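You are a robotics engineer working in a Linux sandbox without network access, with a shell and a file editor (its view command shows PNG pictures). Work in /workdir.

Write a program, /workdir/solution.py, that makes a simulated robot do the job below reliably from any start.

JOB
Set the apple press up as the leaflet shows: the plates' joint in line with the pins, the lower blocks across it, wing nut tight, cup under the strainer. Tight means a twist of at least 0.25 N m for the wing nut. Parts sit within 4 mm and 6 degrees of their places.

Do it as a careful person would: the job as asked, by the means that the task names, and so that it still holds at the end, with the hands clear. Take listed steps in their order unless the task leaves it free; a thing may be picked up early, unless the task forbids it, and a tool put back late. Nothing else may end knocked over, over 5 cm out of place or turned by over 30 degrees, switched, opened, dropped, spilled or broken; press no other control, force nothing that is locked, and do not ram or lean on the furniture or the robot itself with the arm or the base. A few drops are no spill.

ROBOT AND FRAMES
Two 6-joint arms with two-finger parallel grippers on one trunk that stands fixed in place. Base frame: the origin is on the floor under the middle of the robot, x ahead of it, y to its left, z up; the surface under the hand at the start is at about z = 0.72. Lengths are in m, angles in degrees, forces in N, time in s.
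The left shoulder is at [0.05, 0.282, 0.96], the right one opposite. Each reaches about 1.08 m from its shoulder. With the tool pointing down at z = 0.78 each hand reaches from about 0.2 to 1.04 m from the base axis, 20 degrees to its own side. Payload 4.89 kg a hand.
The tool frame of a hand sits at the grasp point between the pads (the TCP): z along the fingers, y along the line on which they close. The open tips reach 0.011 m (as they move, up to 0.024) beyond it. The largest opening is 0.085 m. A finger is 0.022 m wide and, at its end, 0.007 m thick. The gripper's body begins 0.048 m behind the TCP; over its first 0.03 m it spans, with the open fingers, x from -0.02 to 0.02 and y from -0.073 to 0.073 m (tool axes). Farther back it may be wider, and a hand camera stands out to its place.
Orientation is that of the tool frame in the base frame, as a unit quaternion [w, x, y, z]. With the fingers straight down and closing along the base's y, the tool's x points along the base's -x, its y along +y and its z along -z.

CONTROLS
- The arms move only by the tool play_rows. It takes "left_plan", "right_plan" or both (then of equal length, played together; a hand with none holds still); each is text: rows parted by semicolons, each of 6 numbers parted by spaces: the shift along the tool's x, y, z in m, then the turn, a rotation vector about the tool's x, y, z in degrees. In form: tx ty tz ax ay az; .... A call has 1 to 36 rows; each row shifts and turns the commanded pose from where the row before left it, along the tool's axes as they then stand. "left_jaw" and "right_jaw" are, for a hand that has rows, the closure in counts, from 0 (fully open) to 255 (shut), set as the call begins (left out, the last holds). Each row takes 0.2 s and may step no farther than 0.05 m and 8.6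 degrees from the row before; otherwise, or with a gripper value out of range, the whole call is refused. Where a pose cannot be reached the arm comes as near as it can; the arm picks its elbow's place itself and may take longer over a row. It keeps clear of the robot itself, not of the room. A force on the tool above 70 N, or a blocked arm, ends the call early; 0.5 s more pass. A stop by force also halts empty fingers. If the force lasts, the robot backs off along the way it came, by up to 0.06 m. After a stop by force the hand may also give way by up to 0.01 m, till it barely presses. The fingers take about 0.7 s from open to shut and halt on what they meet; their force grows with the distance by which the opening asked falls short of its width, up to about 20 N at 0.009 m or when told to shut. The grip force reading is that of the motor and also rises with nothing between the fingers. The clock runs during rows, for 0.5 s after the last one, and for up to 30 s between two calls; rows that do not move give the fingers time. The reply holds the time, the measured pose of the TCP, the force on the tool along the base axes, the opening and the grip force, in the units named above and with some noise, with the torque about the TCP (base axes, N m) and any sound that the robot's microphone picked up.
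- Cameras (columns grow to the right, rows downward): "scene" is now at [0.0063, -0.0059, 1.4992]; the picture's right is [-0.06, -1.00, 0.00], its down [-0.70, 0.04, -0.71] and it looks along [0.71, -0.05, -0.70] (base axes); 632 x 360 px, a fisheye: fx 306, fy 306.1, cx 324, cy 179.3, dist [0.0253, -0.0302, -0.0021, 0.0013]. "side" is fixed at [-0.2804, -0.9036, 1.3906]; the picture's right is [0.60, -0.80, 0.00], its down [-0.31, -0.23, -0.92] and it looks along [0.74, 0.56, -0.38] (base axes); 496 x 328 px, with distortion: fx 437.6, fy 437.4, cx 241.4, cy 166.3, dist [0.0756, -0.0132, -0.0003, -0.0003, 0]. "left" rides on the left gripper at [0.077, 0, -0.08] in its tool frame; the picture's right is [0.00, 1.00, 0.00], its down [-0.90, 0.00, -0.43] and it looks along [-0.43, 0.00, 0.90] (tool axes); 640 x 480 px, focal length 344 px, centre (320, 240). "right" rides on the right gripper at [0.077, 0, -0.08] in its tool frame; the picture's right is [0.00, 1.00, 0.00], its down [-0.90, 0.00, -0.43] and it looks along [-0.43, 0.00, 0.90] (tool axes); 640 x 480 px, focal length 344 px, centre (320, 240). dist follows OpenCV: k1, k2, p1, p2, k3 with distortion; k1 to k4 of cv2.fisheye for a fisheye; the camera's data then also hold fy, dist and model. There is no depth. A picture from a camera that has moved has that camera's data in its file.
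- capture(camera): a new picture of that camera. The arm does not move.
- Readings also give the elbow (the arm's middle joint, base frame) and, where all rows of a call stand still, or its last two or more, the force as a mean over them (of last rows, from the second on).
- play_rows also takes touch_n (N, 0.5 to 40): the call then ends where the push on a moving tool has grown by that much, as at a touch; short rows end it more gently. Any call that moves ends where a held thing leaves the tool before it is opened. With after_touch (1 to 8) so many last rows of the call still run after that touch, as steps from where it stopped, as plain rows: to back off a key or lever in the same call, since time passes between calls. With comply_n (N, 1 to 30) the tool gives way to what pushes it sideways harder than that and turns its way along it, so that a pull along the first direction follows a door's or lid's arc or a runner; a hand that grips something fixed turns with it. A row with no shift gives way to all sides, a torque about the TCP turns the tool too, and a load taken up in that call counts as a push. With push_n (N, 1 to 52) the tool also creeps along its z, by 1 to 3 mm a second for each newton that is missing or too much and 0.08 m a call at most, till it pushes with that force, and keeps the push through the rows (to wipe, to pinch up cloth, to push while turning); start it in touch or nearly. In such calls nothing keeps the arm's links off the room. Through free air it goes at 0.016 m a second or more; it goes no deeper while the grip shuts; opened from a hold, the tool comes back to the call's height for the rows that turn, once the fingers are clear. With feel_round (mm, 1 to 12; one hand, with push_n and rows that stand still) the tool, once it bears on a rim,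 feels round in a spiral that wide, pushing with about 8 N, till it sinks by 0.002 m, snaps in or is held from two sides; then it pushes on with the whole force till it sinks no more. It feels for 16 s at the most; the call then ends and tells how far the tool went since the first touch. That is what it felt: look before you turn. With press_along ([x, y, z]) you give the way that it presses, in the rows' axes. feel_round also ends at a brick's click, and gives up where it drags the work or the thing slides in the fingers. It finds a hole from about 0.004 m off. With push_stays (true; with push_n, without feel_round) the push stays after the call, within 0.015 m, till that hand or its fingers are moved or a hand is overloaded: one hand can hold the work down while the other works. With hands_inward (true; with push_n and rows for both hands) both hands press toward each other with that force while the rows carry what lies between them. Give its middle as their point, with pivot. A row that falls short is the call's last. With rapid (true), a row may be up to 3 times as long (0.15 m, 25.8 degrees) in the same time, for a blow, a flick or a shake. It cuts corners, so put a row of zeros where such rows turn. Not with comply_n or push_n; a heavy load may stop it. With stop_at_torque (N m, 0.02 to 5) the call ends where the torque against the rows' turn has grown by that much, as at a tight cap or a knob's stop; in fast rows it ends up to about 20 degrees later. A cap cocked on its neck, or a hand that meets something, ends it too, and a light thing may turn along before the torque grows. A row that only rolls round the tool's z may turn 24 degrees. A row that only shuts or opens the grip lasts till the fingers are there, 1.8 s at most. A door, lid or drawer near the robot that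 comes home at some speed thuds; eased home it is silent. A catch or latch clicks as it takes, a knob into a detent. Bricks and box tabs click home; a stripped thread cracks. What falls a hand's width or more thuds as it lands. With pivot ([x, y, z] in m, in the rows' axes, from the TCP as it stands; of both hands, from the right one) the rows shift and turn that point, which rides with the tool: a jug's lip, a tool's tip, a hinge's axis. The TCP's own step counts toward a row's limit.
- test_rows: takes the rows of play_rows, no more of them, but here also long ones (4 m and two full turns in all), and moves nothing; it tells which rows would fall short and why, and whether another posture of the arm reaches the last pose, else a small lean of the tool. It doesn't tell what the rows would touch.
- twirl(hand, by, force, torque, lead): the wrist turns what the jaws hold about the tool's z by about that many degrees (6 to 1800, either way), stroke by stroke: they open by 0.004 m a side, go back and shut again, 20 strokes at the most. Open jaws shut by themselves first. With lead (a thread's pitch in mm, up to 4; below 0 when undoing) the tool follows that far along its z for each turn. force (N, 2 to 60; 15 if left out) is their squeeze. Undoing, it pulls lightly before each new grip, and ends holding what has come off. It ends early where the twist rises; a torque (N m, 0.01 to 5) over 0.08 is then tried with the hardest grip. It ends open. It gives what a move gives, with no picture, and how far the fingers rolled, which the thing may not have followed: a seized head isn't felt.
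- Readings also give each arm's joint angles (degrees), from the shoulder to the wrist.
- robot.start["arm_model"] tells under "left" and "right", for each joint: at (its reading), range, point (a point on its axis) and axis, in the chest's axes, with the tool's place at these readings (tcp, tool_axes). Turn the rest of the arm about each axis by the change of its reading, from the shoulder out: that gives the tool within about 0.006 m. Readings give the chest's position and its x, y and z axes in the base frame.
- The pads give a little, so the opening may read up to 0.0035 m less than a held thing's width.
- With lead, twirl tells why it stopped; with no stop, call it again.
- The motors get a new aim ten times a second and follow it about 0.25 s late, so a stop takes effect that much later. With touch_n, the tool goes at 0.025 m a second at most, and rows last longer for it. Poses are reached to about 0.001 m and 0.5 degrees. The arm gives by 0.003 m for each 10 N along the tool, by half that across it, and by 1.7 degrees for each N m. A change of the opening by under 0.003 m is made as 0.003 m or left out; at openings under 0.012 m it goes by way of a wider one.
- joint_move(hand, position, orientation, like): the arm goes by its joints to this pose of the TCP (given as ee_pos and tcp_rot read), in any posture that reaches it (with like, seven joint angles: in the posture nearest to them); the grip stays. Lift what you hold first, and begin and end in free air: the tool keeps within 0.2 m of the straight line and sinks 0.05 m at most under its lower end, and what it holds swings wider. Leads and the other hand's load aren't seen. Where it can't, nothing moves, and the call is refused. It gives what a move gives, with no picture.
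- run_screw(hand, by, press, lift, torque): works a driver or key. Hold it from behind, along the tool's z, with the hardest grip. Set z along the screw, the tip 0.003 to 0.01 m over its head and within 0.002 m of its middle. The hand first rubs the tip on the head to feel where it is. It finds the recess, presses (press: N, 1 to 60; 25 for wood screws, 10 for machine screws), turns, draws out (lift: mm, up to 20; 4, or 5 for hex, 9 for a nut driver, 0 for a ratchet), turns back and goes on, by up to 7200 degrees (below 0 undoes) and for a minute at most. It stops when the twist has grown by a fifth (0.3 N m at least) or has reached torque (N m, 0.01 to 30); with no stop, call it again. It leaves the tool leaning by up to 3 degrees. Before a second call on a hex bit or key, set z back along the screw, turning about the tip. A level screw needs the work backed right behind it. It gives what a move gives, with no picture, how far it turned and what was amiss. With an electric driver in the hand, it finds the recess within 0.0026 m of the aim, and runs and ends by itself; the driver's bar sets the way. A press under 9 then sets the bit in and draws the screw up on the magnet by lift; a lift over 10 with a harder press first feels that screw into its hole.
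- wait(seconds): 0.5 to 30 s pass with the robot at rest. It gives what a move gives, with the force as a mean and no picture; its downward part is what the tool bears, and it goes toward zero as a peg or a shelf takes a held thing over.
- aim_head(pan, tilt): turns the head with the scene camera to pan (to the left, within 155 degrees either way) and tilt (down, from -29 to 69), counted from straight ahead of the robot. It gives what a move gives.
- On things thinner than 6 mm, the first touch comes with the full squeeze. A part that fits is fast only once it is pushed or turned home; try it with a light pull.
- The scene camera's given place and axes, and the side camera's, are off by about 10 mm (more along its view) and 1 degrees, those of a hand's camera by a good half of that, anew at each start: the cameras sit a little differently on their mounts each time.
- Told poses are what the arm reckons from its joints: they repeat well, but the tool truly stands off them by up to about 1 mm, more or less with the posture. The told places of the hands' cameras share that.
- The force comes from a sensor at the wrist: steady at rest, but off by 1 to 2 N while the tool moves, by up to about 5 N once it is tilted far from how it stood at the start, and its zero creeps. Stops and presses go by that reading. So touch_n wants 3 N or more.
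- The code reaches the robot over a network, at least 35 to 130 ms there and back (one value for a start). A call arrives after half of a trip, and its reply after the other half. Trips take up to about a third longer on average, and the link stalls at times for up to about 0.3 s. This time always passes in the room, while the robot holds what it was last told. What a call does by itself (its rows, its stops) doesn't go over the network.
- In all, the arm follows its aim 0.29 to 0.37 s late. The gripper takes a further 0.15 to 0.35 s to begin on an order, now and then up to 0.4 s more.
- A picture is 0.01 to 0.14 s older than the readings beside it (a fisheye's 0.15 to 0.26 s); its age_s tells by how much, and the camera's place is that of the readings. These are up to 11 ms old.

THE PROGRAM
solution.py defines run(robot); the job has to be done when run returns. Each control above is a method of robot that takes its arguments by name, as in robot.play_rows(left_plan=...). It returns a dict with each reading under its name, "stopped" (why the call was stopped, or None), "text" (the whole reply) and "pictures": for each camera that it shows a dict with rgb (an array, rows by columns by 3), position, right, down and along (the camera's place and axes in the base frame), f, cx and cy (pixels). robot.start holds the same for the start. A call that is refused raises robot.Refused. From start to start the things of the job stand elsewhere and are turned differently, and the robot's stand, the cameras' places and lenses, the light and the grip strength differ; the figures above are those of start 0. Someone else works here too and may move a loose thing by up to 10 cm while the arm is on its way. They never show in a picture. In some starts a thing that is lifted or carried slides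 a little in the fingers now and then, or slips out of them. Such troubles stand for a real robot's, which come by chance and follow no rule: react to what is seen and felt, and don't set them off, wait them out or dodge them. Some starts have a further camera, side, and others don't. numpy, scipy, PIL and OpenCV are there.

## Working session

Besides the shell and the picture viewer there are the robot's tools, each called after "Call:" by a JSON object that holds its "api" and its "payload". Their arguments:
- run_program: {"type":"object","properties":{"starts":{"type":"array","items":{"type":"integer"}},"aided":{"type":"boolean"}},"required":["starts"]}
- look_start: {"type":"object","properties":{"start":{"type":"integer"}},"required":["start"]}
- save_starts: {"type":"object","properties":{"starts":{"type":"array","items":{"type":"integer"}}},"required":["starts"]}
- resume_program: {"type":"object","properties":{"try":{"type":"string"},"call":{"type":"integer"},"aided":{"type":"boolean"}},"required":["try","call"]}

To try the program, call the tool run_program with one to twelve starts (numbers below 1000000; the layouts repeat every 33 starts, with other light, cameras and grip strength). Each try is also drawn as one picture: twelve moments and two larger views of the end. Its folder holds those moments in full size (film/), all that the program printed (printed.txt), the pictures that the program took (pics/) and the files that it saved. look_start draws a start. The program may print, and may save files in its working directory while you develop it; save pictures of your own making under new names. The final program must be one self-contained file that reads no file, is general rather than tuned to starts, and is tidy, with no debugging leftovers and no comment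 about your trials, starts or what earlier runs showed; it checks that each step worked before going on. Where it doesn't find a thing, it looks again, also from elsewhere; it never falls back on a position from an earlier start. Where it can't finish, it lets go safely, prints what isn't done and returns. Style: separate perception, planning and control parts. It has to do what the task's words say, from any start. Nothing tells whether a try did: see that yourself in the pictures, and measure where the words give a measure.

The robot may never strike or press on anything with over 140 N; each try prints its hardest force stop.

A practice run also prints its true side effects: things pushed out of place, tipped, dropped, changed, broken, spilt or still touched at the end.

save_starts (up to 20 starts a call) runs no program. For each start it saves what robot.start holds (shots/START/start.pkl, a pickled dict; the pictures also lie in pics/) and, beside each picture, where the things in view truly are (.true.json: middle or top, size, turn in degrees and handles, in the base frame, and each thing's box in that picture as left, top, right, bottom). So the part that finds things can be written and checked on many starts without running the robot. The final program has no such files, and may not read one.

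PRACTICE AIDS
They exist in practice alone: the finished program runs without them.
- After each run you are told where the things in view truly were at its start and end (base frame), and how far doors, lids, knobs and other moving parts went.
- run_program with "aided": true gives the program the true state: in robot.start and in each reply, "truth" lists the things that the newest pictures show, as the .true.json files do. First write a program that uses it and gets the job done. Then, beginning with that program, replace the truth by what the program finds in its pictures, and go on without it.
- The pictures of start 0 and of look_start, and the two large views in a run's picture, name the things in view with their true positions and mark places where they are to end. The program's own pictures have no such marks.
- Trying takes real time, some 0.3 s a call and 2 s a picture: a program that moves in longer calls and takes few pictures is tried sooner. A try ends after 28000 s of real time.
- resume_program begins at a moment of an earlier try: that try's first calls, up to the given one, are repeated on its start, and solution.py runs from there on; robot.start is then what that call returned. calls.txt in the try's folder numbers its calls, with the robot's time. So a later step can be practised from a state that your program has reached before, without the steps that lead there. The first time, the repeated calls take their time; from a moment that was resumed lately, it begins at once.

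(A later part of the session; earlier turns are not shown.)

```bash
cd /workdir; python build.py; cat src/a_geometry.py src/c_edges.py
```

```text
2775 lines
"""Sets up the apple press with two arms.

Sections: geometry, models of the things, perception, planning, control, the job.
Lengths are in metres, angles in degrees, poses are 4x4 matrices in the base frame.
"""
import itertools
from contextlib import suppress
from dataclasses import dataclass, field, replace
from functools import cache, cached_property

import cv2
import numpy as np
from scipy.ndimage import distance_transform_edt
from scipy.spatial.transform import Rotation

# =============================================================================
# Geometry
# =============================================================================


def turn(vector):
    """The rotation matrix of a rotation vector in degrees."""
    return cv2.Rodrigues(np.radians(np.asarray(vector, float)))[0]


def turn_of(matrix):
    """The rotation vector, in degrees, of a rotation matrix or a pose."""
    return Rotation.from_matrix(matrix[:3, :3]).as_rotvec(degrees=True)


def pose(place=(0, 0, 0), rotation=(0, 0, 0)):
    """A pose from a place and a rotation matrix or rotation vector."""
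    result = np.eye(4)
    result[:3, :3] = rotation if np.ndim(rotation) == 2 else turn(rotation)
    result[:3, 3] = place
    return result


def upright(x=0.0, y=0.0, z=0.0, yaw=0.0):
    return pose((x, y, z), (0, 0, yaw))


def inverse(a):
    return pose(-a[:3, :3].T @ a[:3, 3], a[:3, :3].T)


def carry(a, points):
    """Points of frame a, told in the frame in which a is given."""
    return np.asarray(points, float) @ a[:3, :3].T + a[:3, 3]


def shifted(a, x=0.0, y=0.0, z=0.0):
    """Pose a, moved along the base axes."""
    return pose(a[:3, 3] + (x, y, z), a[:3, :3])


def at_height(a, z):
    return shifted(a, z=z - a[2, 3])


def yaw_of(a):
    return float(np.degrees(np.arctan2(a[1, 0], a[0, 0])))


def lean_of(a):
    """The angle between the z axis of a pose and the vertical."""
    return float(np.degrees(np.arccos(np.clip(a[2, 2], -1, 1))))


def wrapped(angle, period=360.0):
    return (angle + period / 2) % period - period / 2


def heading(angle):
    return np.stack([np.cos(np.radians(angle)), np.sin(np.radians(angle))], -1)


def bearing(vector):
    return np.degrees(np.arctan2(vector[..., 1], vector[..., 0]))


def length(vector):
    return float(np.linalg.norm(vector))


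def unit(vectors):
    return vectors / np.maximum(np.linalg.norm(vectors, axis=-1, keepdims=True), 1e-12)


def apart(a, b):
    """The level distance between two poses."""
    return length(a[:2, 3] - b[:2, 3])


def blend(a, b, share):
    return pose(a[:3, 3] + share * (b[:3, 3] - a[:3, 3]),
                a[:3, :3] @ turn(share * turn_of(inverse(a) @ b)))


def line_edge(a, b, spacing):
    """Sample points and tangents of a straight edge."""
    a, b = np.asarray(a, float), np.asarray(b, float)
    count = max(1, round(length(b - a) / spacing))
    shares = (np.arange(count)[:, None] + 0.5) / count
    return a + shares * (b - a), np.tile(unit(b - a), (count, 1))


def circle_edge(at, radius, z, spacing):
    count = max(16, round(2 * np.pi * radius / spacing))
    angle = np.arange(count) * 2 * np.pi / count
    cos, sin, zero = np.cos(angle), np.sin(angle), np.zeros(count)
    return np.c_[at[0] + radius * cos, at[1] + radius * sin, zero + z], np.c_[-sin, cos, zero]


def slab_span(start, step, low, high):
    """Where rays are between two values of one coordinate."""
    step = np.where(np.abs(step) < 1e-9, 1e-9, step)
    a, b = (low - start) / step, (high - start) / step
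    return np.minimum(a, b), np.maximum(a, b)


def circle_span(start, rays, radius):
    """Where rays are inside an endless upright cylinder."""
    a = np.maximum(rays[:, 0] ** 2 + rays[:, 1] ** 2, 1e-12)
    b = rays[:, :2] @ start
    square = b * b - a * (start @ start - radius ** 2)
    root = np.sqrt(np.maximum(square, 0))
    return np.where(square > 0, (-b - root) / a, np.inf), np.where(square > 0, (root - b) / a, -np.inf)


def polygon_span(start, rays, corners):
    """Where rays are inside an endless upright prism on a convex, anticlockwise polygon."""
    sides = np.roll(corners, -1, 0) - corners
    normals = np.c_[sides[:, 1], -sides[:, 0]]
    rate = rays[:, :2] @ normals.T
    rate = np.where(np.abs(rate) < 1e-14, 1e-14, rate)
    reach = ((corners - start) * normals).sum(1) / rate
    return np.where(rate < 0, reach, -np.inf).max(1), np.where(rate > 0, reach, np.inf).min(1)


def first_hit(outer, slab, hollow=None):
    enter, leave = np.maximum(outer[0], slab[0]), np.minimum(outer[1], slab[1])
    if hollow is not None:
        enter = np.where((enter >= hollow[0]) & (enter <= hollow[1]), hollow[1], enter)
    return np.where((enter < leave) & (enter > 0), enter, np.inf)


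def extruded_distance(level, z, low, high):
    rise = np.maximum(low - z, z - high)
    return np.hypot(np.maximum(level, 0), np.maximum(rise, 0)) + np.minimum(np.maximum(level, rise), 0)


class Round:
    """An upright cylinder, with a bore if hole is given. A spacing of 0 hides its edges from fits.

    Only a roomy bore counts as free space. A seamless one shows its flanks but no rims.
    """

    def __init__(self, paint, radius, low, high, hole=0.0, at=(0, 0), spacing=0.003, roomy=False, seamless=False):
        self.paint, self.radius, self.low, self.high, self.hole = paint, radius, low, high, hole
        self.at, self.spacing, self.roomy = np.array(at, float), spacing, roomy
        self.hull = self.at + radius * heading(np.arange(0, 360, 22.5))
        self.rims = [circle_edge(at, r, z, spacing) for r in (radius, hole) for z in (high, low)
                     if r and spacing and not seamless and (z == high or high - low > 0.001)]

    def edges(self, eye):
        toward = eye[:2] - self.at
        if not self.spacing or self.high - self.low < 0.004 or length(toward) <= self.radius:
            return self.rims
        spread = np.degrees(np.arccos(self.radius / length(toward)))
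        flanks = [self.at + self.radius * heading(bearing(toward) + s * spread) for s in (1, -1)]
        return self.rims + [line_edge((*p, self.low), (*p, self.high), self.spacing) for p in flanks]

    def hit(self, eye, rays):
        start = eye[:2] - self.at
        return first_hit(circle_span(start, rays, self.radius - 5e-5),
                         slab_span(eye[2], rays[:, 2], self.low, self.high),
                         circle_span(start, rays, self.hole) if self.hole else None)

    def distance(self, points):
        out = np.hypot(points[:, 0] - self.at[0], points[:, 1] - self.at[1])
        level = np.maximum(out - self.radius, self.hole - out) if self.roomy else out - self.radius
        return extruded_distance(level, points[:, 2], self.low, self.high)


class Prism:
    """An upright prism on an anticlockwise polygon; notch is a convex cut out of its hull."""

    def __init__(self, paint, corners, low, high, notch=None, spacing=0.003):
        self.paint, self.low, self.high = paint, low, high
        self.corners = np.array(corners, float)
        self.hull = self.corners[cv2.convexHull(self.corners.astype(np.float32), returnPoints=False)[:, 0]]
        self.notch = None if notch is None else np.array(notch, float)
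        self.rims = []
        if spacing:
            before, after = np.roll(self.corners, 1, 0), np.roll(self.corners, -1, 0)
            for a, b, c in zip(before, self.corners, after):
                self.rims += [line_edge((*b, z), (*c, z), spacing) for z in (high, low)]
                if unit(b - a) @ unit(c - b) < 0.7:
                    self.rims.append(line_edge((*b, low), (*b, high), spacing))

    def edges(self, eye):
        return self.rims

    def hit(self, eye, rays):
        return first_hit(polygon_span(eye[:2], rays, self.hull),
                         slab_span(eye[2], rays[:, 2], self.low, self.high),
                         None if self.notch is None else polygon_span(eye[:2], rays, self.notch))

    def distance(self, points):
        sides = np.roll(self.hull, -1, 0) - self.hull
        normals = unit(np.c_[sides[:, 1], -sides[:, 0]])
        level = (points[:, :2] @ normals.T - (self.hull * normals).sum(1)).max(1)
        return extruded_distance(level, points[:, 2], self.low, self.high)


def rectangle(x0, x1, y0, y1):
    return [(x0, y0), (x1, y0), (x1, y1), (x0, y1)]


def box(paint, x, y, z, spacing=0.003):
    return Prism(paint, rectangle(*x, *y), *z, spacing=spacing)


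def corners_of(shape):
    """Points on the upper and lower rims of all solids of a shape."""
    return np.vstack([np.c_[solid.hull, np.full(len(solid.hull), z)] for solid in shape for z in (solid.low, solid.high)])


def outline_of(shape):
    """The corners of a shape, and points along its straight edges and up its long shafts."""
    edges = [points[::3] for solid in shape if isinstance(solid, Prism) for points, _ in solid.rims]
    shafts = [(*corner, z) for solid in shape if solid.high - solid.low > 0.04
              for corner in solid.hull[::4] for z in np.arange(solid.low, solid.high, 0.006)]
    return np.vstack([corners_of(shape), *edges, *shafts])


def middle_of(shape):
    corners = corners_of(shape)
    return (corners.min(0) + corners.max(0)) / 2


def distance_to(body, points):
    shape, at = body
    local = carry(inverse(at), points)
    return np.min([solid.distance(local) for solid in shape], axis=0)


def lattice(*axes):
    return np.array(list(itertools.product(*axes)), float)


# =============================================================================
# Perception: fitting models to the edges in a picture
# =============================================================================

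CAMERA_IN_TOOL = pose((0.077, 0, -0.08), np.array([[0, -0.90229, -0.43113], [1, 0, 0], [0, -0.43113, 0.90229]]))
PAINT_NAMES = list(PAINTS)
PAINT_COLOURS = np.array([PAINTS[name] or (np.nan,) * 3 for name in PAINT_NAMES])
UNKNOWN = PAINT_NAMES.index("unknown")


def mount_pose(values):
    """A camera's offset from its told place, from millimetres and degrees."""
    return pose(np.asarray(values[:3]) / 1000, values[3:6])


@dataclass
class Lens:
    """What has been learnt about a camera."""
    mount: np.ndarray = field(default_factory=lambda: np.eye(4))  # its offset from its told place
    drift: np.ndarray = field(default_factory=lambda: np.eye(4))  # takes its arm's reckoning to that of the other arm
    white: np.ndarray = None  # the table's colour in its pictures


class View:
    """A picture with its camera. gap is the opening of the hand that carries the camera, if one does."""

    def __init__(self, picture, lens, gap=None):
        self.lens, self.gap = lens, gap
        axes = Rotation.from_matrix(np.c_[picture["right"], picture["down"], picture["along"]]).as_matrix()
        self.given = pose(picture["position"], axes)
        self.focal, self.middle = picture["f"], np.array([picture["cx"], picture["cy"]]) - 0.5
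        self.rgb = picture["rgb"]
        if picture.get("model") == "fisheye":
            fisheye = self.matrix
            self.middle = np.array([450.0, 250.0])
            self.rgb = cv2.fisheye.undistortImage(self.rgb, fisheye, np.array(picture["dist"]), Knew=self.matrix,
                                                  new_size=(900, 500))
        self.size = np.array(self.rgb.shape[1::-1])

    @property
    def told(self):
        return self.lens.drift @ self.given

    @property
    def tool(self):
        return self.told @ inverse(CAMERA_IN_TOOL)

    @property
    def camera(self):
        return self.told @ self.lens.mount

    @property
    def matrix(self):
        return np.array([[self.focal, 0, self.middle[0]], [0, self.focal, self.middle[1]], [0, 0, 1.0]])

    @property
    def image(self):
        """The colours as shares of the table's."""
        white = table_colour(self.rgb) if self.lens.white is None else self.lens.white
        return cv2.GaussianBlur(self.rgb.astype(np.float32), (0, 0), 0.6) / white.astype(np.float32)

    def pixels(self, points):
        """Pixels of points that are given in the camera's frame."""
        return self.focal * points[..., :2] / np.maximum(points[..., 2:], 1e-3) + self.middle

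    def rays(self, pixels, camera):
        flat = (pixels - self.middle) / self.focal
        return unit(np.c_[flat, np.ones(len(flat))]) @ camera[:3, :3].T

    def fingers(self):
        return [] if self.gap is None else finger_bodies(self.tool, self.gap)

    def clear(self, bodies):
        """A mask of the picture: 1 away from its border, the fingers and the bodies."""
        columns, rows = self.size // 4
        pixels = np.stack(np.meshgrid(np.arange(columns), np.arange(rows)), -1).reshape(-1, 2) * 4 + 1.5
        depth, _ = cast(self.camera[:3, 3], self.rays(pixels, self.camera), [*self.fingers(), *bodies])
        free = np.isinf(depth).reshape(rows, columns) & self.rgb[:4 * rows:4, :4 * columns:4].any(2)
        free = cv2.erode(free.astype(np.float32), np.ones((3, 3)), borderValue=0)
        return cv2.resize(free, tuple(map(int, self.size)))


def table_colour(rgb):
    """The commonest light colour of a picture."""
    pixels = rgb[::4, ::4].reshape(-1, 3).astype(float)
    lightness = pixels.min(1)
    return np.median(pixels[lightness >= np.percentile(lightness, 70)], axis=0)


def cast(eye, rays, bodies):
    """Distance and paint of what rays meet first among bodies, each a shape and a pose."""
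    depth, paint = np.full(len(rays), np.inf), np.zeros(len(rays), int)
    for shape, at in bodies:
        local_eye, local_rays = carry(inverse(at), eye), rays @ at[:3, :3]
        for solid in shape:
            reach = solid.hit(local_eye, local_rays)
            nearer = reach < depth
            depth[nearer], paint[nearer] = reach[nearer], PAINT_NAMES.index(solid.paint)
    return depth, paint


def sample(image, pixels):
    pixels = pixels.astype(np.float32)
    return cv2.remap(image, pixels[..., 0], pixels[..., 1], cv2.INTER_LINEAR, borderMode=cv2.BORDER_REPLICATE)


class Trace:
    """The visible edge points of one body in one view, and the steps in colour found across them."""

    def __init__(self, view, image, camera, body, bodies, span):
        shape, at = body
        eye = camera[:3, 3]
        edges = [(*edge, k, j) for k, solid in enumerate(shape)
                 for j, edge in enumerate(solid.edges(carry(inverse(at), eye)))]
        points, tangents = (np.vstack([edge[i] for edge in edges]) for i in (0, 1))
        source = np.vstack([np.tile(edge[2:], (len(edge[0]), 1)) for edge in edges])
        seen = carry(inverse(camera) @ at, points)
        pixels = view.pixels(seen)
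        along = view.pixels(carry(inverse(camera) @ at, points + 0.001 * tangents)) - pixels
        rays = carry(at, points) - eye
        reach = np.linalg.norm(rays, axis=1)
        keep = (seen[:, 2] > 0.03) & (pixels > 4).all(1) & (pixels < view.size - 5).all(1)
        keep &= np.linalg.norm(along, axis=1) * reach > 0.0002 * view.focal
        keep[keep] = cast(eye, unit(rays[keep]), bodies)[0] > reach[keep] - 0.0008
        along = unit(along[keep])
        normals = np.c_[-along[:, 1], along[:, 0]]
        ahead, behind = (cast(eye, view.rays(pixels[keep] + s * normals, camera), bodies)[1] for s in (0.8, -0.8))
        clear = (ahead != UNKNOWN) & (behind != UNKNOWN)
        keep[keep] = clear
        self.view, self.points, self.source, self.pixels = view, points[keep], source[keep], pixels[keep]
        self.normals = normals[clear]
        self.contrast = (PAINT_COLOURS[ahead] - PAINT_COLOURS[behind])[clear]
        self.outline = (ahead != behind)[clear]
        self.offsets = np.arange(-span - 1, span + 1.01, 0.5)
        self.steps = self.strengths = np.zeros((len(self.points), 1))
        if len(self.points):
            self.search(image, along[clear])

    def search(self, image, along):
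        """Notes place and strength of every step in colour of the expected kind across each point."""
        grid = self.pixels[:, None] + self.offsets[None, :, None] * self.normals[:, None]
        profile = sum(sample(image, grid + s * along[:, None]) for s in (-1.2, 0, 1.2)) / 3
        light = np.clip(profile.mean(2).max(1), 0.5, 1)
        slope = (profile[:, 2:] - profile[:, :-2]) / light[:, None, None]
        known = np.nan_to_num(np.linalg.norm(self.contrast, axis=1)) > 0.2
        signed = np.einsum("nsc,nc->ns", slope, unit(np.nan_to_num(self.contrast)))
        response = np.where(known[:, None], signed, np.linalg.norm(slope, axis=2))
        left, mid, right = response[:, :-2], response[:, 1:-1], response[:, 2:]
        peak = (mid > left) & (mid >= right) & (mid > 0.015)
        self.steps = self.offsets[2:-2] + 0.25 * (left - right) / np.minimum(left - 2 * mid + right, -1e-9) * peak
        strength = np.where(peak, mid, 0)
        self.strengths = strength ** 2 / (strength ** 2 + 0.07 ** 2) * np.where(self.outline, 1, 0.5)[:, None]

    def moved(self, body_in_camera):
        """How far each point has moved across its edge, in pixels."""
        return ((self.view.pixels(carry(body_in_camera, self.points)) - self.pixels) * self.normals).sum(1)

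    def matches(self, moved, width):
        """The likeliest step for each point, and its weight."""
        likely = self.strengths * np.exp(-0.5 * ((self.steps - moved[:, None]) / width) ** 2)
        best = likely.argmax(1)[:, None]
        return np.take_along_axis(self.steps, best, 1)[:, 0], np.take_along_axis(likely, best, 1)[:, 0]


@dataclass
class Fit:
    values: np.ndarray
    support: float  # how much of the visible outline lies on edges of the picture, 0 to 1
    points: int  # how many outline points were visible
    traces: list


def fit_edges(views, stage, start, spread, spans, context=()):
    """Finds the values for which stage(values, view), a camera pose and bodies, agrees best with the views.

    spread tells how far each value may lie from start; spans are the search widths in pixels, round by round.
    """
    start, spread = np.array(start, float), np.array(spread, float)
    values, images = start.copy(), [view.image for view in views]

    def motions(trial):
        staged = [stage(trial, view) for view in views]
        placed = [inverse(camera) @ at for camera, bodies in staged for _, at in bodies]
        return [trace.moved(at) for trace, at in zip(traces, placed)]

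    def matched(moved, width):
        pairs = [trace.matches(part, width) for trace, part in zip(traces, moved)]
        return (np.concatenate(column) for column in zip(*pairs))

    for span in spans:
        traces = []
        for view, image in zip(views, images):
            camera, bodies = stage(values, view)
            others = [body for body in view.fingers() if not any(body[0] is shape for shape, _ in bodies)]
            traces += [Trace(view, image, camera, body, [*bodies, *context, *others], span) for body in bodies]
        cuts = np.cumsum([len(trace.points) for trace in traces])[:-1]
        slopes = np.array([np.concatenate(motions(values + 0.01 * step)) / 0.01 for step in np.diag(spread)]).T
        change = np.zeros(len(values))
        for width in np.geomspace(span / 2, max(span / 5, 0.7), 8):
            targets, weights = matched(np.split(slopes @ change, cuts), width)
            weighted = slopes.T * weights / max(1.5, width ** 2)
            change = np.linalg.solve(weighted @ slopes + np.eye(len(values)),
                                     weighted @ targets - (values - start) / spread)
        values = values + change * spread
    _, weights = matched(motions(values), 1.2)
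    outline = np.concatenate([trace.outline for trace in traces])
    return Fit(values, float(weights[outline].sum() / max(outline.sum(), 1)), int(outline.sum()), traces)
```

```bash
cd /workdir; cat src/d_search.py; awk 'length>120{c[FILENAME]++} END{for(f in c) print f,c[f]}' src/*.py; python -m pyflakes --version; python -m black --version; python -m pycodestyle --version
```

```text
# =============================================================================
# Perception: searching pictures for things
# =============================================================================


def band(values, low, high, soft):
    return np.clip(np.minimum(values - low, high - values) / soft + 0.5, 0, 1)


def cue(paint, image):
    """How well the colours of an image agree with a paint, from 0 to 1."""
    red, green, blue = (image[..., k] + 0.01 for k in range(3))
    warm, yellow, light = (red - green) / (red + green), (green - blue) / (green + blue), (red + green + blue) / 3
    if paint == "red":
        return band(warm, 0.25, 2, 0.08)
    if paint == "brass":
        return band(yellow, 0.32, 2, 0.1) * band(warm, -0.05, 0.27, 0.06)
    if paint == "iron":
        return band(light, -1, 0.3, 0.1) * band(warm, -0.12, 0.1, 0.06)
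    if paint in ("green", "enamel"):
        return band(warm, -1, -0.022, 0.03)
    if paint == "steel":
        return band(warm, -0.08, 0.08, 0.06) * band(yellow, -0.15, 0.14, 0.08)
    if paint == "mesh":
        return band(light, 0.2, 0.8, 0.15) * band(warm, -0.06, 0.06, 0.04) * band(yellow, -0.15, 0.08, 0.05)
    if paint == "print":
        return band(np.minimum(green, blue), -1, 0.68, 0.35)
    wood = band(warm, 0.055, 0.26, 0.04) * band(yellow, 0.07, 0.38, 0.06)
    return wood * (band(light, -1, 0.46, 0.15) if paint == "walnut" else band(light, 0.24, 2, 0.15))


def oriented_edges(image, soft):
    """Two maps of the edges in an image: the cosine and sine of twice their direction, times their strength."""
    across, along = (cv2.Sobel(image, cv2.CV_32F, *way, scale=0.125).reshape(*image.shape[:2], -1)
                     for way in ((1, 0), (0, 1)))
    xx, yy, xy = (across ** 2).mean(2), (along ** 2).mean(2), (across * along).mean(2)
    return (xx - yy) / (xx + yy + soft ** 2), 2 * xy / (xx + yy + soft ** 2)


class Area:
    """A level grid in a frame: x runs along its columns, y along its rows."""

    def __init__(self, frame, low, high, cell):
        self.cell, self.frame = cell, frame @ pose((*low, 0))
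        self.size = tuple(int(n) + 1 for n in np.round(np.subtract(high, low) / cell))

    @classmethod
    def around(cls, frame, reach, cell):
        return cls(frame, (-reach, -reach), (reach, reach), cell)

    def points(self):
        columns, rows = np.meshgrid(*map(np.arange, self.size))
        return carry(self.frame, self.cell * np.c_[columns.ravel(), rows.ravel(), np.zeros(rows.size)])


def top_of(bodies, points):
    """Height and paint of bodies as seen from straight above some points; the height is NaN beside them."""
    eye = points.mean(0) + (0, 0, 100)
    rays = unit(points - eye)
    depth, paint = cast(eye, rays, bodies)
    return np.where(np.isfinite(depth), eye[2] + np.minimum(depth, 200) * rays[:, 2], np.nan), paint


class Pattern:
    """What a thing looks like from above: weighted marks for its paints and edges, on level layers."""

    def __init__(self, bodies, paints, reach, cell, layer, edge_share=0.5, surround=0.8):
        self.cell, self.layers = cell, []
        area = Area.around(np.eye(4), reach, cell)
        height, paint = (values.reshape(area.size) for values in top_of(bodies, area.points()))
        points = area.points()[:, :2].reshape(*area.size, 2)
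        nearest = height[tuple(distance_transform_edt(np.isnan(height), return_indices=True)[1])]
        for name in paints:
            shown = (paint == PAINT_NAMES.index(name)).astype(np.float32)
            weights = shown - surround * cv2.GaussianBlur(shown, (0, 0), 4)
            weights *= (1 - edge_share) / len(paints) / weights[weights > 0].sum()
            self.add(name, points, weights, nearest, layer)
        if edge_share:
            relief = np.nan_to_num(height).astype(np.float32)
            cosine, sine = oriented_edges(np.minimum(relief, 0.004) + 0.1 * relief, 0.0005)
            weights = cosine + 1j * sine
            self.add("edge", points, weights * edge_share / np.abs(weights).sum(), cv2.dilate(relief, np.ones((3, 3))), layer)

    def add(self, name, points, weights, heights, layer):
        used = np.abs(weights) > 0.03 * np.abs(weights).max()
        levels = np.round(heights / layer)
        for level in np.unique(levels[used]):
            here = used & (levels == level)
            if np.abs(weights[here]).sum() > 0.02 * np.abs(weights).sum():
                self.layers.append((name, round(float(heights[here].mean()) / 0.003) * 0.003, points[here], weights[here]))

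    def kernel(self, points, weights, yaw):
        half = int(np.ceil(np.linalg.norm(points, axis=1).max() / self.cell))
        cells = np.round(points @ turn((0, 0, yaw))[:2, :2].T / self.cell).astype(int) + half
        kernel = np.zeros((2 * half + 1,) * 2, np.float32)
        np.add.at(kernel, (cells[:, 1], cells[:, 0]), weights)
        return kernel


class Mosaic:
    """Views laid together on level planes, without their fingers and the hiding bodies."""

    def __init__(self, views, area, hiding=()):
        self.area, self.planes, self.cues = area, {}, {}
        self.views = [(view, np.dstack([view.image, view.clear(hiding)])) for view in views]

    def plane(self, height):
        """The colours at a height over the area, and where any view shows them."""
        if height not in self.planes:
            area, total = self.area, 0
            grid = np.array([[area.cell, 0, 0], [0, area.cell, 0], [0, 0, height], [0, 0, 1]])
            xs, ys = (np.arange(n, dtype=np.float32) for n in area.size)
            for view, layers in self.views:
                warp = view.matrix @ (inverse(view.camera) @ area.frame)[:3] @ grid
                laid = cv2.warpPerspective(layers, warp, area.size, flags=cv2.INTER_LINEAR | cv2.WARP_INVERSE_MAP)
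                ahead = np.add.outer(warp[2, 1] * ys, warp[2, 0] * xs) > -warp[2, 2]
                x, y, z = map(float, carry(inverse(area.frame), view.camera[:3, 3]))
                squared = np.add.outer((area.cell * ys - y) ** 2, (area.cell * xs - x) ** 2) + (height - z) ** 2
                weight = cv2.blur(laid[..., 3], (7, 7)) * laid[..., 3] ** 2 * ahead / squared ** 4
                laid[..., 3] = 1
                total = total + laid * weight[..., None]
            self.planes[height] = total[..., :3] / np.maximum(total[..., 3:], 1e-12), total[..., 3] > 1e-6
        return self.planes[height]

    def cue(self, name, height):
        if (name, height) not in self.cues:
            image, seen = self.plane(height)
            inner = cv2.erode(seen.astype(np.float32), np.ones((3, 3)))
            maps = oriented_edges(image, 0.025) if name == "edge" else [cue(name, image)]
            self.cues[name, height] = [one * inner for one in maps]
        return self.cues[name, height]

    def sweep(self, pattern, yaws, count, spacing):
        """The best few places for a pattern, as scores and poses on the area."""
        scores = np.zeros((len(yaws), *self.area.size[::-1]), np.float32)
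        for score, yaw in zip(scores, yaws):
            for name, height, points, weights in pattern.layers:
                turned = weights * np.exp(2j * np.radians(yaw)) if name == "edge" else weights
                for values, part in zip(self.cue(name, height), (turned.real, turned.imag)):
                    score += cv2.filter2D(values, -1, pattern.kernel(points, part, yaw), borderType=cv2.BORDER_CONSTANT)
        best, found = scores.max(0), []
        for _ in range(count):
            _, score, _, (column, row) = cv2.minMaxLoc(best)
            yaw = yaws[scores[:, row, column].argmax()]
            found.append((score, self.area.frame @ upright(self.area.cell * column, self.area.cell * row, 0, yaw)))
            cv2.circle(best, (column, row), int(spacing / self.area.cell), -1, -1)
        return found


src/i_scout.py 2
src/e_scene.py 7
src/g_plans.py 11
src/f_reach.py 3
src/b_models.py 2
src/d_search.py 2
src/a_geometry.py 1
python3.13: No module named pyflakes
python3.13: No module named black
python3.13: No module named pycodestyle
```

Call:
{"api": "run_program", "payload": {"starts": [91,92,93,94,95,96,97,98,99,100,101,102]}}

```text
start 91: the program ran to its end; ended at 889 s after 438 calls; force stops 0; side effects: none; picture: runs/038_start91/film.png
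truly, at the start (base frame, m): basket pin middle [0.523, 0.327, 0.757], turned -54.0 degrees; basket pin middle [0.562, 0.356, 0.757], turned -54.0 degrees; half plate middle [0.567, 0.176, 0.736], turned 90.0 degrees; half plate middle [0.717, 0.261, 0.736], turned 68.0 degrees; oak block middle [0.681, -0.465, 0.731], turned -19.0 degrees; oak block middle [0.819, -0.584, 0.731], turned 44.0 degrees; oak block middle [0.506, -0.359, 0.731], turned -11.0 degrees; oak block middle [0.785, -0.35, 0.731], turned 105.0 degrees; iron pressure disc middle [0.853, 0.375, 0.729], turned 118.0 degrees; brass washer middle [0.87, -0.322, 0.724], turned -64.0 degrees; little strainer middle [0.653, -0.581, 0.73], turned 72.0 degrees; green enamel cup middle [0.912, -0.093, 0.744], turned -77.0 degrees; wing nut middle [0.891, -0.212, 0.735], turned -139.0 degrees
truly, at the end (base frame, m): basket pin middle [0.737, -0.091, 0.858], turned -4.0 degrees; basket pin middle [0.737, 0.08, 0.858], turned -172.0 degrees; half plate middle [0.769, -0.005, 0.881], turned -90.0 degrees; half plate middle [0.705, -0.005, 0.881], turned 90.0 degrees; oak block middle [0.738, -0.037, 0.89], turned 0.0 degrees; oak block middle [0.737, 0.028, 0.89], turned 0.0 degrees; oak block middle [0.705, -0.004, 0.912], turned 90.0 degrees; oak block middle [0.77, -0.004, 0.912], turned -90.0 degrees; iron pressure disc middle [0.736, -0.006, 0.932], turned 67.0 degrees; brass washer middle [0.738, -0.005, 0.945], turned -3.0 degrees; little strainer middle [0.738, -0.148, 0.799], turned -169.0 degrees; green enamel cup middle [0.738, -0.147, 0.756], turned -77.0 degrees; wing nut middle [0.737, -0.005, 0.965], turned -150.0 degrees
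[380] Trying again: the strainer was not in the fingers.
[438] The press is set up.

start 92: the program ran to its end; ended at 1024 s after 493 calls; force stops 0; side effects: none; picture: runs/038_start92/film.png
truly, at the start (base frame, m): basket pin middle [0.703, 0.372, 0.757], turned -82.0 degrees; basket pin middle [0.75, 0.378, 0.757], turned -82.0 degrees; half plate middle [0.916, 0.352, 0.736], turned 35.0 degrees; half plate middle [1.008, 0.148, 0.736], turned -95.0 degrees; oak block middle [0.551, -0.448, 0.731], turned -45.0 degrees; oak block middle [0.932, -0.474, 0.731], turned 82.0 degrees; oak block middle [0.646, -0.232, 0.731], turned 28.0 degrees; oak block middle [0.725, -0.439, 0.731], turned -70.0 degrees; iron pressure disc middle [0.715, 0.245, 0.729], turned -175.0 degrees; brass washer middle [0.672, -0.097, 0.724], turned 127.0 degrees; little strainer middle [0.83, -0.465, 0.73], turned -17.0 degrees; green enamel cup middle [0.926, -0.28, 0.744], turned -148.0 degrees; wing nut middle [0.652, 0.032, 0.735], turned -132.0 degrees
truly, at the end (base frame, m): basket pin middle [0.837, 0.081, 0.858], turned 154.0 degrees; basket pin middle [0.837, -0.091, 0.858], turned -98.0 degrees; half plate middle [0.805, -0.005, 0.881], turned 90.0 degrees; half plate middle [0.869, -0.004, 0.881], turned -90.0 degrees; oak block middle [0.804, -0.006, 0.912], turned 90.0 degrees; oak block middle [0.869, -0.004, 0.912], turned 90.0 degrees; oak block middle [0.836, -0.038, 0.89], turned 0.0 degrees; oak block middle [0.837, 0.028, 0.89], turned 0.0 degrees; iron pressure disc middle [0.838, -0.005, 0.932], turned 143.0 degrees; brass washer middle [0.836, -0.005, 0.945], turned 99.0 degrees; little strainer middle [0.837, -0.148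, 0.799], turned 21.0 degrees; green enamel cup middle [0.837, -0.147, 0.756], turned -118.0 degrees; wing nut middle [0.837, -0.005, 0.965], turned -146.0 degrees
[154] Trying again: the plate was not in the fingers.
[362] Trying again: the part has slipped out of the fingers.
[493] The press is set up.

start 93: the program ran to its end; ended at 933 s after 468 calls; force stops 0; side effects: none; picture: runs/038_start93/film.png
truly, at the start (base frame, m): basket pin middle [0.729, 0.32, 0.757], turned -71.0 degrees; basket pin middle [0.774, 0.336, 0.757], turned -71.0 degrees; half plate middle [0.622, 0.07, 0.736], turned -70.0 degrees; half plate middle [0.963, 0.182, 0.736], turned -107.0 degrees; oak block middle [0.8, -0.297, 0.731], turned -12.0 degrees; oak block middle [0.584, -0.259, 0.731], turned 97.0 degrees; oak block middle [0.873, -0.633, 0.731], turned 5.0 degrees; oak block middle [0.857, -0.386, 0.731], turned 14.0 degrees; iron pressure disc middle [1.023, -0.018, 0.729], turned -77.0 degrees; brass washer middle [0.68, -0.047, 0.724], turned 41.0 degrees; little strainer middle [0.653, -0.255, 0.73], turned 112.0 degrees; green enamel cup middle [0.676, -0.506, 0.744], turned 70.0 degrees; wing nut middle [0.771, -0.476, 0.735], turned -44.0 degrees
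truly, at the end (base frame, m): basket pin middle [0.837, 0.031, 0.858], turned 170.0 degrees; basket pin middle [0.837, -0.141, 0.858], turned -86.0 degrees; half plate middle [0.806, -0.055, 0.881], turned 90.0 degrees; half plate middle [0.87, -0.055, 0.881], turned -90.0 degrees; oak block middle [0.805, -0.054, 0.912], turned 90.0 degrees; oak block middle [0.871, -0.054, 0.912], turned 90.0 degrees; oak block middle [0.838, -0.022, 0.89], turned 0.0 degrees; oak block middle [0.838, -0.088, 0.89], turned 0.0 degrees; iron pressure disc middle [0.838, -0.055, 0.932], turned -37.0 degrees; brass washer middle [0.837, -0.054, 0.945], turned 56.0 degrees; little strainer middle [0.837, -0.198, 0.799], turned 158.0 degrees; green enamel cup middle [0.838, -0.197, 0.756], turned 116.0 degrees; wing nut middle [0.837, -0.055, 0.965], turned 32.0 degrees
[300] Dragging disc [-37. 186.  -0.] [-0.  0.  1.]
[468] The press is set up.

start 94: the program ran to its end; ended at 843 s after 408 calls; force stops 0; side effects: none; picture: runs/038_start94/film.png
truly, at the start (base frame, m): basket pin middle [0.589, 0.192, 0.757], turned -106.0 degrees; basket pin middle [0.635, 0.179, 0.757], turned -106.0 degrees; half plate middle [0.955, 0.136, 0.736], turned 72.0 degrees; half plate middle [0.787, 0.121, 0.736], turned 8.0 degrees; oak block middle [0.579, -0.231, 0.731], turned 39.0 degrees; oak block middle [0.687, -0.632, 0.731], turned 144.0 degrees; oak block middle [0.801, -0.366, 0.731], turned 159.0 degrees; oak block middle [0.694, -0.324, 0.731], turned -128.0 degrees; iron pressure disc middle [0.965, 0.312, 0.729], turned 160.0 degrees; brass washer middle [0.902, -0.414, 0.724], turned 82.0 degrees; little strainer middle [0.646, -0.478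, 0.73], turned 173.0 degrees; green enamel cup middle [0.79, -0.478, 0.744], turned 127.0 degrees; wing nut middle [0.91, -0.21, 0.735], turned 80.0 degrees; pin holder middle [0.612, 0.185, 0.737], turned -16.0 degrees
truly, at the end (base frame, m): basket pin middle [0.787, -0.141, 0.858], turned -27.0 degrees; basket pin middle [0.787, 0.031, 0.858], turned 168.0 degrees; half plate middle [0.755, -0.056, 0.881], turned 90.0 degrees; half plate middle [0.819, -0.056, 0.881], turned -90.0 degrees; oak block middle [0.753, -0.053, 0.912], turned 90.0 degrees; oak block middle [0.787, -0.088, 0.89], turned -180.0 degrees; oak block middle [0.787, -0.021, 0.89], turned -180.0 degrees; oak block middle [0.82, -0.054, 0.912], turned -90.0 degrees; iron pressure disc middle [0.787, -0.056, 0.932], turned 114.0 degrees; brass washer middle [0.787, -0.054, 0.945], turned 126.0 degrees; little strainer middle [0.786, -0.198, 0.799], turned -141.0 degrees; green enamel cup middle [0.786, -0.198, 0.756], turned 173.0 degrees; wing nut middle [0.787, -0.055, 0.965], turned 56.0 degrees
[408] The press is set up.

start 95: the program ran to its end; ended at 1082 s after 472 calls; force stops 0; side effects: none; picture: runs/038_start95/film.png
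truly, at the start (base frame, m): basket pin middle [0.695, 0.336, 0.757], turned -111.0 degrees; basket pin middle [0.739, 0.318, 0.757], turned -111.0 degrees; half plate middle [0.82, 0.112, 0.736], turned -7.0 degrees; half plate middle [0.714, 0.219, 0.736], turned 21.0 degrees; oak block middle [0.789, -0.347, 0.731], turned 76.0 degrees; oak block middle [1.019, -0.578, 0.731], turned -180.0 degrees; oak block middle [0.881, -0.356, 0.731], turned -144.0 degrees; oak block middle [0.796, -0.612, 0.731], turned 159.0 degrees; iron pressure disc middle [0.969, 0.207, 0.729], turned 156.0 degrees; brass washer middle [0.678, -0.559, 0.724], turned -82.0 degrees; little strainer middle [0.816, -0.453, 0.73], turned 171.0 degrees; green enamel cup middle [0.635, -0.227, 0.744], turned -12.0 degrees; wing nut middle [0.913, -0.481, 0.735], turned -133.0 degrees
truly, at the end (base frame, m): basket pin middle [0.837, -0.141, 0.858], turned -127.0 degrees; basket pin middle [0.837, 0.031, 0.858], turned 133.0 degrees; half plate middle [0.87, -0.055, 0.881], turned -90.0 degrees; half plate middle [0.807, -0.055, 0.881], turned 90.0 degrees; oak block middle [0.869, -0.054, 0.912], turned 90.0 degrees; oak block middle [0.837, -0.088, 0.89], turned 180.0 degrees; oak block middle [0.804, -0.054, 0.912], turned -90.0 degrees; oak block middle [0.836, -0.022, 0.89], turned -180.0 degrees; iron pressure disc middle [0.837, -0.055, 0.932], turned 129.0 degrees; brass washer middle [0.837, -0.055, 0.945], turned -6.0 degrees; little strainer middle [0.837, -0.198, 0.799], turned -144.0 degrees; green enamel cup middle [0.838, -0.197, 0.756], turned 3.0 degrees; wing nut middle [0.837, -0.055, 0.965], turned -150.0 degrees
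[238] Trying again: the part has slipped out of the fingers.
[363] Trying again: the part has slipped out of the fingers.
[472] The press is set up.

start 96: the program ran to its end; ended at 1223 s after 551 calls; force stops 0; side effects: none; picture: runs/038_start96/film.png
truly, at the start (base frame, m): basket pin middle [0.661, 0.392, 0.757], turned -99.0 degrees; basket pin middle [0.708, 0.385, 0.757], turned -99.0 degrees; half plate middle [0.784, 0.261, 0.736], turned 15.0 degrees; half plate middle [0.922, 0.372, 0.736], turned 168.0 degrees; oak block middle [0.862, -0.544, 0.731], turned 164.0 degrees; oak block middle [0.608, -0.452, 0.731], turned 178.0 degrees; oak block middle [0.945, -0.395, 0.731], turned 148.0 degrees; oak block middle [0.663, -0.236, 0.731], turned 98.0 degrees; iron pressure disc middle [1.012, 0.159, 0.729], turned -18.0 degrees; brass washer middle [0.592, -0.29, 0.724], turned -19.0 degrees; little strainer middle [0.573, -0.133, 0.73], turned 4.0 degrees; green enamel cup middle [0.808, -0.283, 0.744], turned 115.0 degrees; wing nut middle [0.595, -0.029, 0.735], turned 34.0 degrees
truly, at the end (base frame, m): basket pin middle [0.787, 0.131, 0.858], turned 138.0 degrees; basket pin middle [0.787, -0.041, 0.858], turned -7.0 degrees; half plate middle [0.819, 0.045, 0.881], turned -90.0 degrees; half plate middle [0.754, 0.046, 0.881], turned 89.0 degrees; oak block middle [0.788, 0.012, 0.89], turned 180.0 degrees; oak block middle [0.788, 0.078, 0.89], turned -180.0 degrees; oak block middle [0.755, 0.044, 0.912], turned -90.0 degrees; oak block middle [0.819, 0.045, 0.912], turned 90.0 degrees; iron pressure disc middle [0.787, 0.045, 0.932], turned -2.0 degrees; brass washer middle [0.787, 0.045, 0.945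], turned -3.0 degrees; little strainer middle [0.787, -0.097, 0.799], turned 79.0 degrees; green enamel cup middle [0.786, -0.098, 0.756], turned 146.0 degrees; wing nut middle [0.787, 0.045, 0.965], turned -8.0 degrees
[90] Trying again: the part has slipped out of the fingers.
[115] Trying again: the part has slipped out of the fingers.
[314] Trying again: the part has slipped out of the fingers.
[539] Adjusting the cup [ 4.3 -0.7  0. ] [-0.1  0.2  0.1]
[551] The press is set up.

start 97: the program ran to its end; ended at 1004 s after 484 calls; force stops 0; side effects: none; picture: runs/038_start97/film.png
truly, at the start (base frame, m): basket pin middle [0.833, 0.31, 0.757], turned -84.0 degrees; basket pin middle [0.881, 0.315, 0.757], turned -84.0 degrees; half plate middle [0.657, 0.266, 0.736], turned -107.0 degrees; half plate middle [0.997, 0.208, 0.736], turned 174.0 degrees; oak block middle [0.866, -0.507, 0.731], turned 103.0 degrees; oak block middle [0.764, -0.279, 0.731], turned 166.0 degrees; oak block middle [0.746, -0.577, 0.731], turned -13.0 degrees; oak block middle [0.717, -0.405, 0.731], turned -133.0 degrees; iron pressure disc middle [1.042, 0.334, 0.729], turned -142.0 degrees; brass washer middle [0.62, -0.181, 0.724], turned 17.0 degrees; little strainer middle [0.859, -0.4, 0.73], turned 41.0 degrees; green enamel cup middle [0.588, -0.252, 0.744], turned 179.0 degrees; wing nut middle [0.6, 0.008, 0.735], turned -104.0 degrees
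truly, at the end (base frame, m): basket pin middle [0.787, 0.081, 0.858], turned 154.0 degrees; basket pin middle [0.787, -0.091, 0.858], turned -81.0 degrees; half plate middle [0.755, -0.006, 0.881], turned 90.0 degrees; half plate middle [0.819, -0.004, 0.881], turned -90.0 degrees; oak block middle [0.82, -0.004, 0.912], turned -90.0 degrees; oak block middle [0.789, -0.037, 0.89], turned -180.0 degrees; oak block middle [0.788, 0.029, 0.89], turned 0.0 degrees; oak block middle [0.754, -0.005, 0.912], turned -90.0 degrees; iron pressure disc middle [0.787, -0.005, 0.932], turned -172.0 degrees; brass washer middle [0.788, -0.005, 0.945], turned 62.0 degrees; little strainer middle [0.788, -0.148, 0.799], turned 85.0 degrees; green enamel cup middle [0.788, -0.147, 0.756], turned -166.0 degrees; wing nut middle [0.787, -0.005, 0.965], turned -144.0 degrees
[484] The press is set up.

start 98: the program ran to its end; ended at 906 s after 446 calls; force stops 0; side effects: none; picture: runs/038_start98/film.png
truly, at the start (base frame, m): basket pin middle [0.715, 0.311, 0.757], turned -58.0 degrees; basket pin middle [0.756, 0.337, 0.757], turned -58.0 degrees; half plate middle [0.708, 0.19, 0.736], turned 79.0 degrees; half plate middle [0.909, 0.216, 0.736], turned 42.0 degrees; oak block middle [0.971, -0.408, 0.731], turned -129.0 degrees; oak block middle [0.706, -0.494, 0.731], turned -166.0 degrees; oak block middle [0.67, -0.399, 0.731], turned 74.0 degrees; oak block middle [0.923, -0.641, 0.731], turned 169.0 degrees; iron pressure disc middle [0.92, 0.427, 0.729], turned -9.0 degrees; brass washer middle [0.729, -0.261, 0.724], turned -25.0 degrees; little strainer middle [0.921, -0.327, 0.73], turned -95.0 degrees; green enamel cup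 middle [0.886, -0.242, 0.744], turned 56.0 degrees; wing nut middle [0.799, -0.309, 0.735], turned -69.0 degrees
truly, at the end (base frame, m): basket pin middle [0.837, 0.081, 0.858], turned -171.0 degrees; basket pin middle [0.837, -0.091, 0.858], turned -65.0 degrees; half plate middle [0.806, -0.005, 0.881], turned 90.0 degrees; half plate middle [0.87, -0.006, 0.881], turned -90.0 degrees; oak block middle [0.804, -0.004, 0.912], turned -90.0 degrees; oak block middle [0.837, 0.027, 0.89], turned 179.0 degrees; oak block middle [0.87, -0.004, 0.912], turned 89.0 degrees; oak block middle [0.836, -0.038, 0.89], turned -180.0 degrees; iron pressure disc middle [0.838, -0.006, 0.932], turned -54.0 degrees; brass washer middle [0.837, -0.005, 0.945], turned 20.0 degrees; little strainer middle [0.837, -0.149, 0.799], turned -49.0 degrees; green enamel cup middle [0.837, -0.149, 0.756], turned 71.0 degrees; wing nut middle [0.837, -0.005, 0.965], turned 26.0 degrees
[446] The press is set up.

start 99: the program ran to its end; ended at 964 s after 466 calls; force stops 0; side effects: none; picture: runs/038_start99/film.png
truly, at the start (base frame, m): basket pin middle [0.783, 0.407, 0.757], turned -104.0 degrees; basket pin middle [0.83, 0.395, 0.757], turned -104.0 degrees; half plate middle [0.766, 0.18, 0.736], turned 20.0 degrees; half plate middle [0.613, 0.311, 0.736], turned 61.0 degrees; oak block middle [0.844, -0.537, 0.731], turned -167.0 degrees; oak block middle [0.555, -0.504, 0.731], turned 47.0 degrees; oak block middle [0.694, -0.405, 0.731], turned -3.0 degrees; oak block middle [0.579, -0.232, 0.731], turned 24.0 degrees; iron pressure disc middle [0.9, 0.201, 0.729], turned 95.0 degrees; brass washer middle [0.835, -0.405, 0.724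], turned 68.0 degrees; little strainer middle [0.912, -0.131, 0.73], turned 156.0 degrees; green enamel cup middle [0.612, -0.146, 0.744], turned -67.0 degrees; wing nut middle [0.61, -0.061, 0.735], turned 19.0 degrees
truly, at the end (base frame, m): basket pin middle [0.787, 0.081, 0.858], turned 137.0 degrees; basket pin middle [0.787, -0.091, 0.858], turned -115.0 degrees; half plate middle [0.82, -0.004, 0.881], turned -90.0 degrees; half plate middle [0.755, -0.005, 0.881], turned 90.0 degrees; oak block middle [0.753, -0.003, 0.912], turned -90.0 degrees; oak block middle [0.819, -0.003, 0.912], turned 89.0 degrees; oak block middle [0.789, -0.037, 0.89], turned 0.0 degrees; oak block middle [0.788, 0.029, 0.89], turned 0.0 degrees; iron pressure disc middle [0.788, -0.005, 0.932], turned 62.0 degrees; brass washer middle [0.787, -0.004, 0.945], turned 112.0 degrees; little strainer middle [0.787, -0.147, 0.799], turned -144.0 degrees; green enamel cup middle [0.786, -0.147, 0.756], turned -38.0 degrees; wing nut middle [0.787, -0.005, 0.965], turned 28.0 degrees
[466] The press is set up.

start 100: the program ran to its end; ended at 843 s after 414 calls; force stops 0; side effects: none; picture: runs/038_start100/film.png
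truly, at the start (base frame, m): basket pin middle [0.546, 0.425, 0.757], turned -111.0 degrees; basket pin middle [0.59, 0.408, 0.757], turned -111.0 degrees; half plate middle [0.655, 0.228, 0.736], turned 6.0 degrees; half plate middle [0.733, 0.363, 0.736], turned 4.0 degrees; oak block middle [0.676, -0.429, 0.731], turned -12.0 degrees; oak block middle [0.452, -0.094, 0.731], turned 102.0 degrees; oak block middle [0.661, -0.521, 0.731], turned 64.0 degrees; oak block middle [0.733, -0.314, 0.731], turned 118.0 degrees; iron pressure disc middle [0.484, 0.302, 0.729], turned -109.0 degrees; brass washer middle [0.686, -0.189, 0.724], turned 84.0 degrees; little strainer middle [0.64, -0.297, 0.73], turned 166.0 degrees; green enamel cup middle [0.52, -0.344, 0.744], turned -136.0 degrees; wing nut middle [0.486, 0.013, 0.735], turned -32.0 degrees; pin holder middle [0.568, 0.416, 0.737], turned -21.0 degrees
truly, at the end (base frame, m): basket pin middle [0.687, -0.041, 0.858], turned 169.0 degrees; basket pin middle [0.687, 0.131, 0.858], turned 170.0 degrees; half plate middle [0.656, 0.045, 0.881], turned 89.0 degrees; half plate middle [0.719, 0.046, 0.881], turned -90.0 degrees; oak block middle [0.687, 0.012, 0.89], turned 0.0 degrees; oak block middle [0.654, 0.046, 0.912], turned 90.0 degrees; oak block middle [0.72, 0.046, 0.912], turned 90.0 degrees; oak block middle [0.688, 0.078, 0.89], turned -180.0 degrees; iron pressure disc middle [0.688, 0.046, 0.932], turned -171.0 degrees; brass washer middle [0.687, 0.046, 0.945], turned 25.0 degrees; little strainer middle [0.687, -0.098, 0.799], turned -165.0 degrees; green enamel cup middle [0.687, -0.099, 0.756], turned -1.0 degrees; wing nut middle [0.687, 0.045, 0.965], turned 33.0 degrees
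[290] Trying again: the washer was not in the fingers.
[414] The press is set up.

start 101: the program ran to its end; ended at 945 s after 464 calls; force stops 0; side effects: none; picture: runs/038_start101/film.png
truly, at the start (base frame, m): basket pin middle [0.564, 0.315, 0.757], turned -82.0 degrees; basket pin middle [0.612, 0.322, 0.757], turned -82.0 degrees; half plate middle [0.888, -0.004, 0.736], turned 143.0 degrees; half plate middle [0.588, 0.162, 0.736], turned 12.0 degrees; oak block middle [0.725, -0.338, 0.731], turned 168.0 degrees; oak block middle [0.588, -0.537, 0.731], turned 133.0 degrees; oak block middle [0.71, -0.251, 0.731], turned 134.0 degrees; oak block middle [0.594, -0.326, 0.731], turned -171.0 degrees; iron pressure disc middle [0.839, 0.46, 0.729], turned 145.0 degrees; brass washer middle [0.65, -0.45, 0.724], turned -97.0 degrees; little strainer middle [0.718, -0.492, 0.73], turned 171.0 degrees; green enamel cup middle [0.548, -0.441, 0.744], turned 102.0 degrees; wing nut middle [0.836, -0.354, 0.735], turned -97.0 degrees
truly, at the end (base frame, m): basket pin middle [0.737, 0.081, 0.858], turned -174.0 degrees; basket pin middle [0.737, -0.091, 0.858], turned -153.0 degrees; half plate middle [0.77, -0.004, 0.881], turned -90.0 degrees; half plate middle [0.706, -0.004, 0.881], turned 90.0 degrees; oak block middle [0.738, -0.038, 0.89], turned 180.0 degrees; oak block middle [0.704, -0.005, 0.912], turned -90.0 degrees; oak block middle [0.769, -0.004, 0.912], turned -90.0 degrees; oak block middle [0.738, 0.028, 0.89], turned -180.0 degrees; iron pressure disc middle [0.737, -0.005, 0.932], turned 101.0 degrees; brass washer middle [0.737, -0.004, 0.945], turned -39.0 degrees; little strainer middle [0.736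, -0.148, 0.799], turned -143.0 degrees; green enamel cup middle [0.737, -0.148, 0.756], turned -123.0 degrees; wing nut middle [0.737, -0.005, 0.965], turned -150.0 degrees
[464] The press is set up.

start 102: the program ran to its end; ended at 1231 s after 529 calls; force stops 0; side effects: none; picture: runs/038_start102/film.png
truly, at the start (base frame, m): basket pin middle [0.78, 0.241, 0.757], turned -83.0 degrees; basket pin middle [0.828, 0.247, 0.757], turned -83.0 degrees; half plate middle [0.785, 0.165, 0.736], turned 2.0 degrees; half plate middle [0.612, 0.07, 0.736], turned -74.0 degrees; oak block middle [0.555, -0.407, 0.731], turned 105.0 degrees; oak block middle [0.931, -0.555, 0.731], turned 128.0 degrees; oak block middle [0.885, -0.3, 0.731], turned 6.0 degrees; oak block middle [0.746, -0.376, 0.731], turned -113.0 degrees; iron pressure disc middle [0.989, 0.399, 0.729], turned -6.0 degrees; brass washer middle [0.668, -0.069, 0.724], turned -120.0 degrees; little strainer middle [0.822, -0.417, 0.73], turned 21.0 degrees; green enamel cup middle [0.645, -0.165, 0.744], turned 176.0 degrees; wing nut middle [0.632, -0.341, 0.735], turned 47.0 degrees
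truly, at the end (base frame, m): basket pin middle [0.837, 0.081, 0.858], turned -149.0 degrees; basket pin middle [0.837, -0.091, 0.858], turned -82.0 degrees; half plate middle [0.805, -0.005, 0.881], turned 90.0 degrees; half plate middle [0.87, -0.006, 0.881], turned -90.0 degrees; oak block middle [0.804, -0.005, 0.912], turned -89.0 degrees; oak block middle [0.838, -0.037, 0.89], turned -180.0 degrees; oak block middle [0.837, 0.028, 0.89], turned 0.0 degrees; oak block middle [0.87, -0.004, 0.912], turned -89.0 degrees; iron pressure disc middle [0.838, -0.005, 0.932], turned -37.0 degrees; brass washer middle [0.837, -0.005, 0.945], turned -128.0 degrees; little strainer middle [0.836, -0.148, 0.799], turned 126.0 degrees; green enamel cup middle [0.838, -0.147, 0.756], turned -169.0 degrees; wing nut middle [0.837, -0.005, 0.965], turned 163.0 degrees
[129] Trying again: the part has slipped out of the fingers.
[355] Trying again: the part has slipped out of the fingers.
[529] The press is set up.
```

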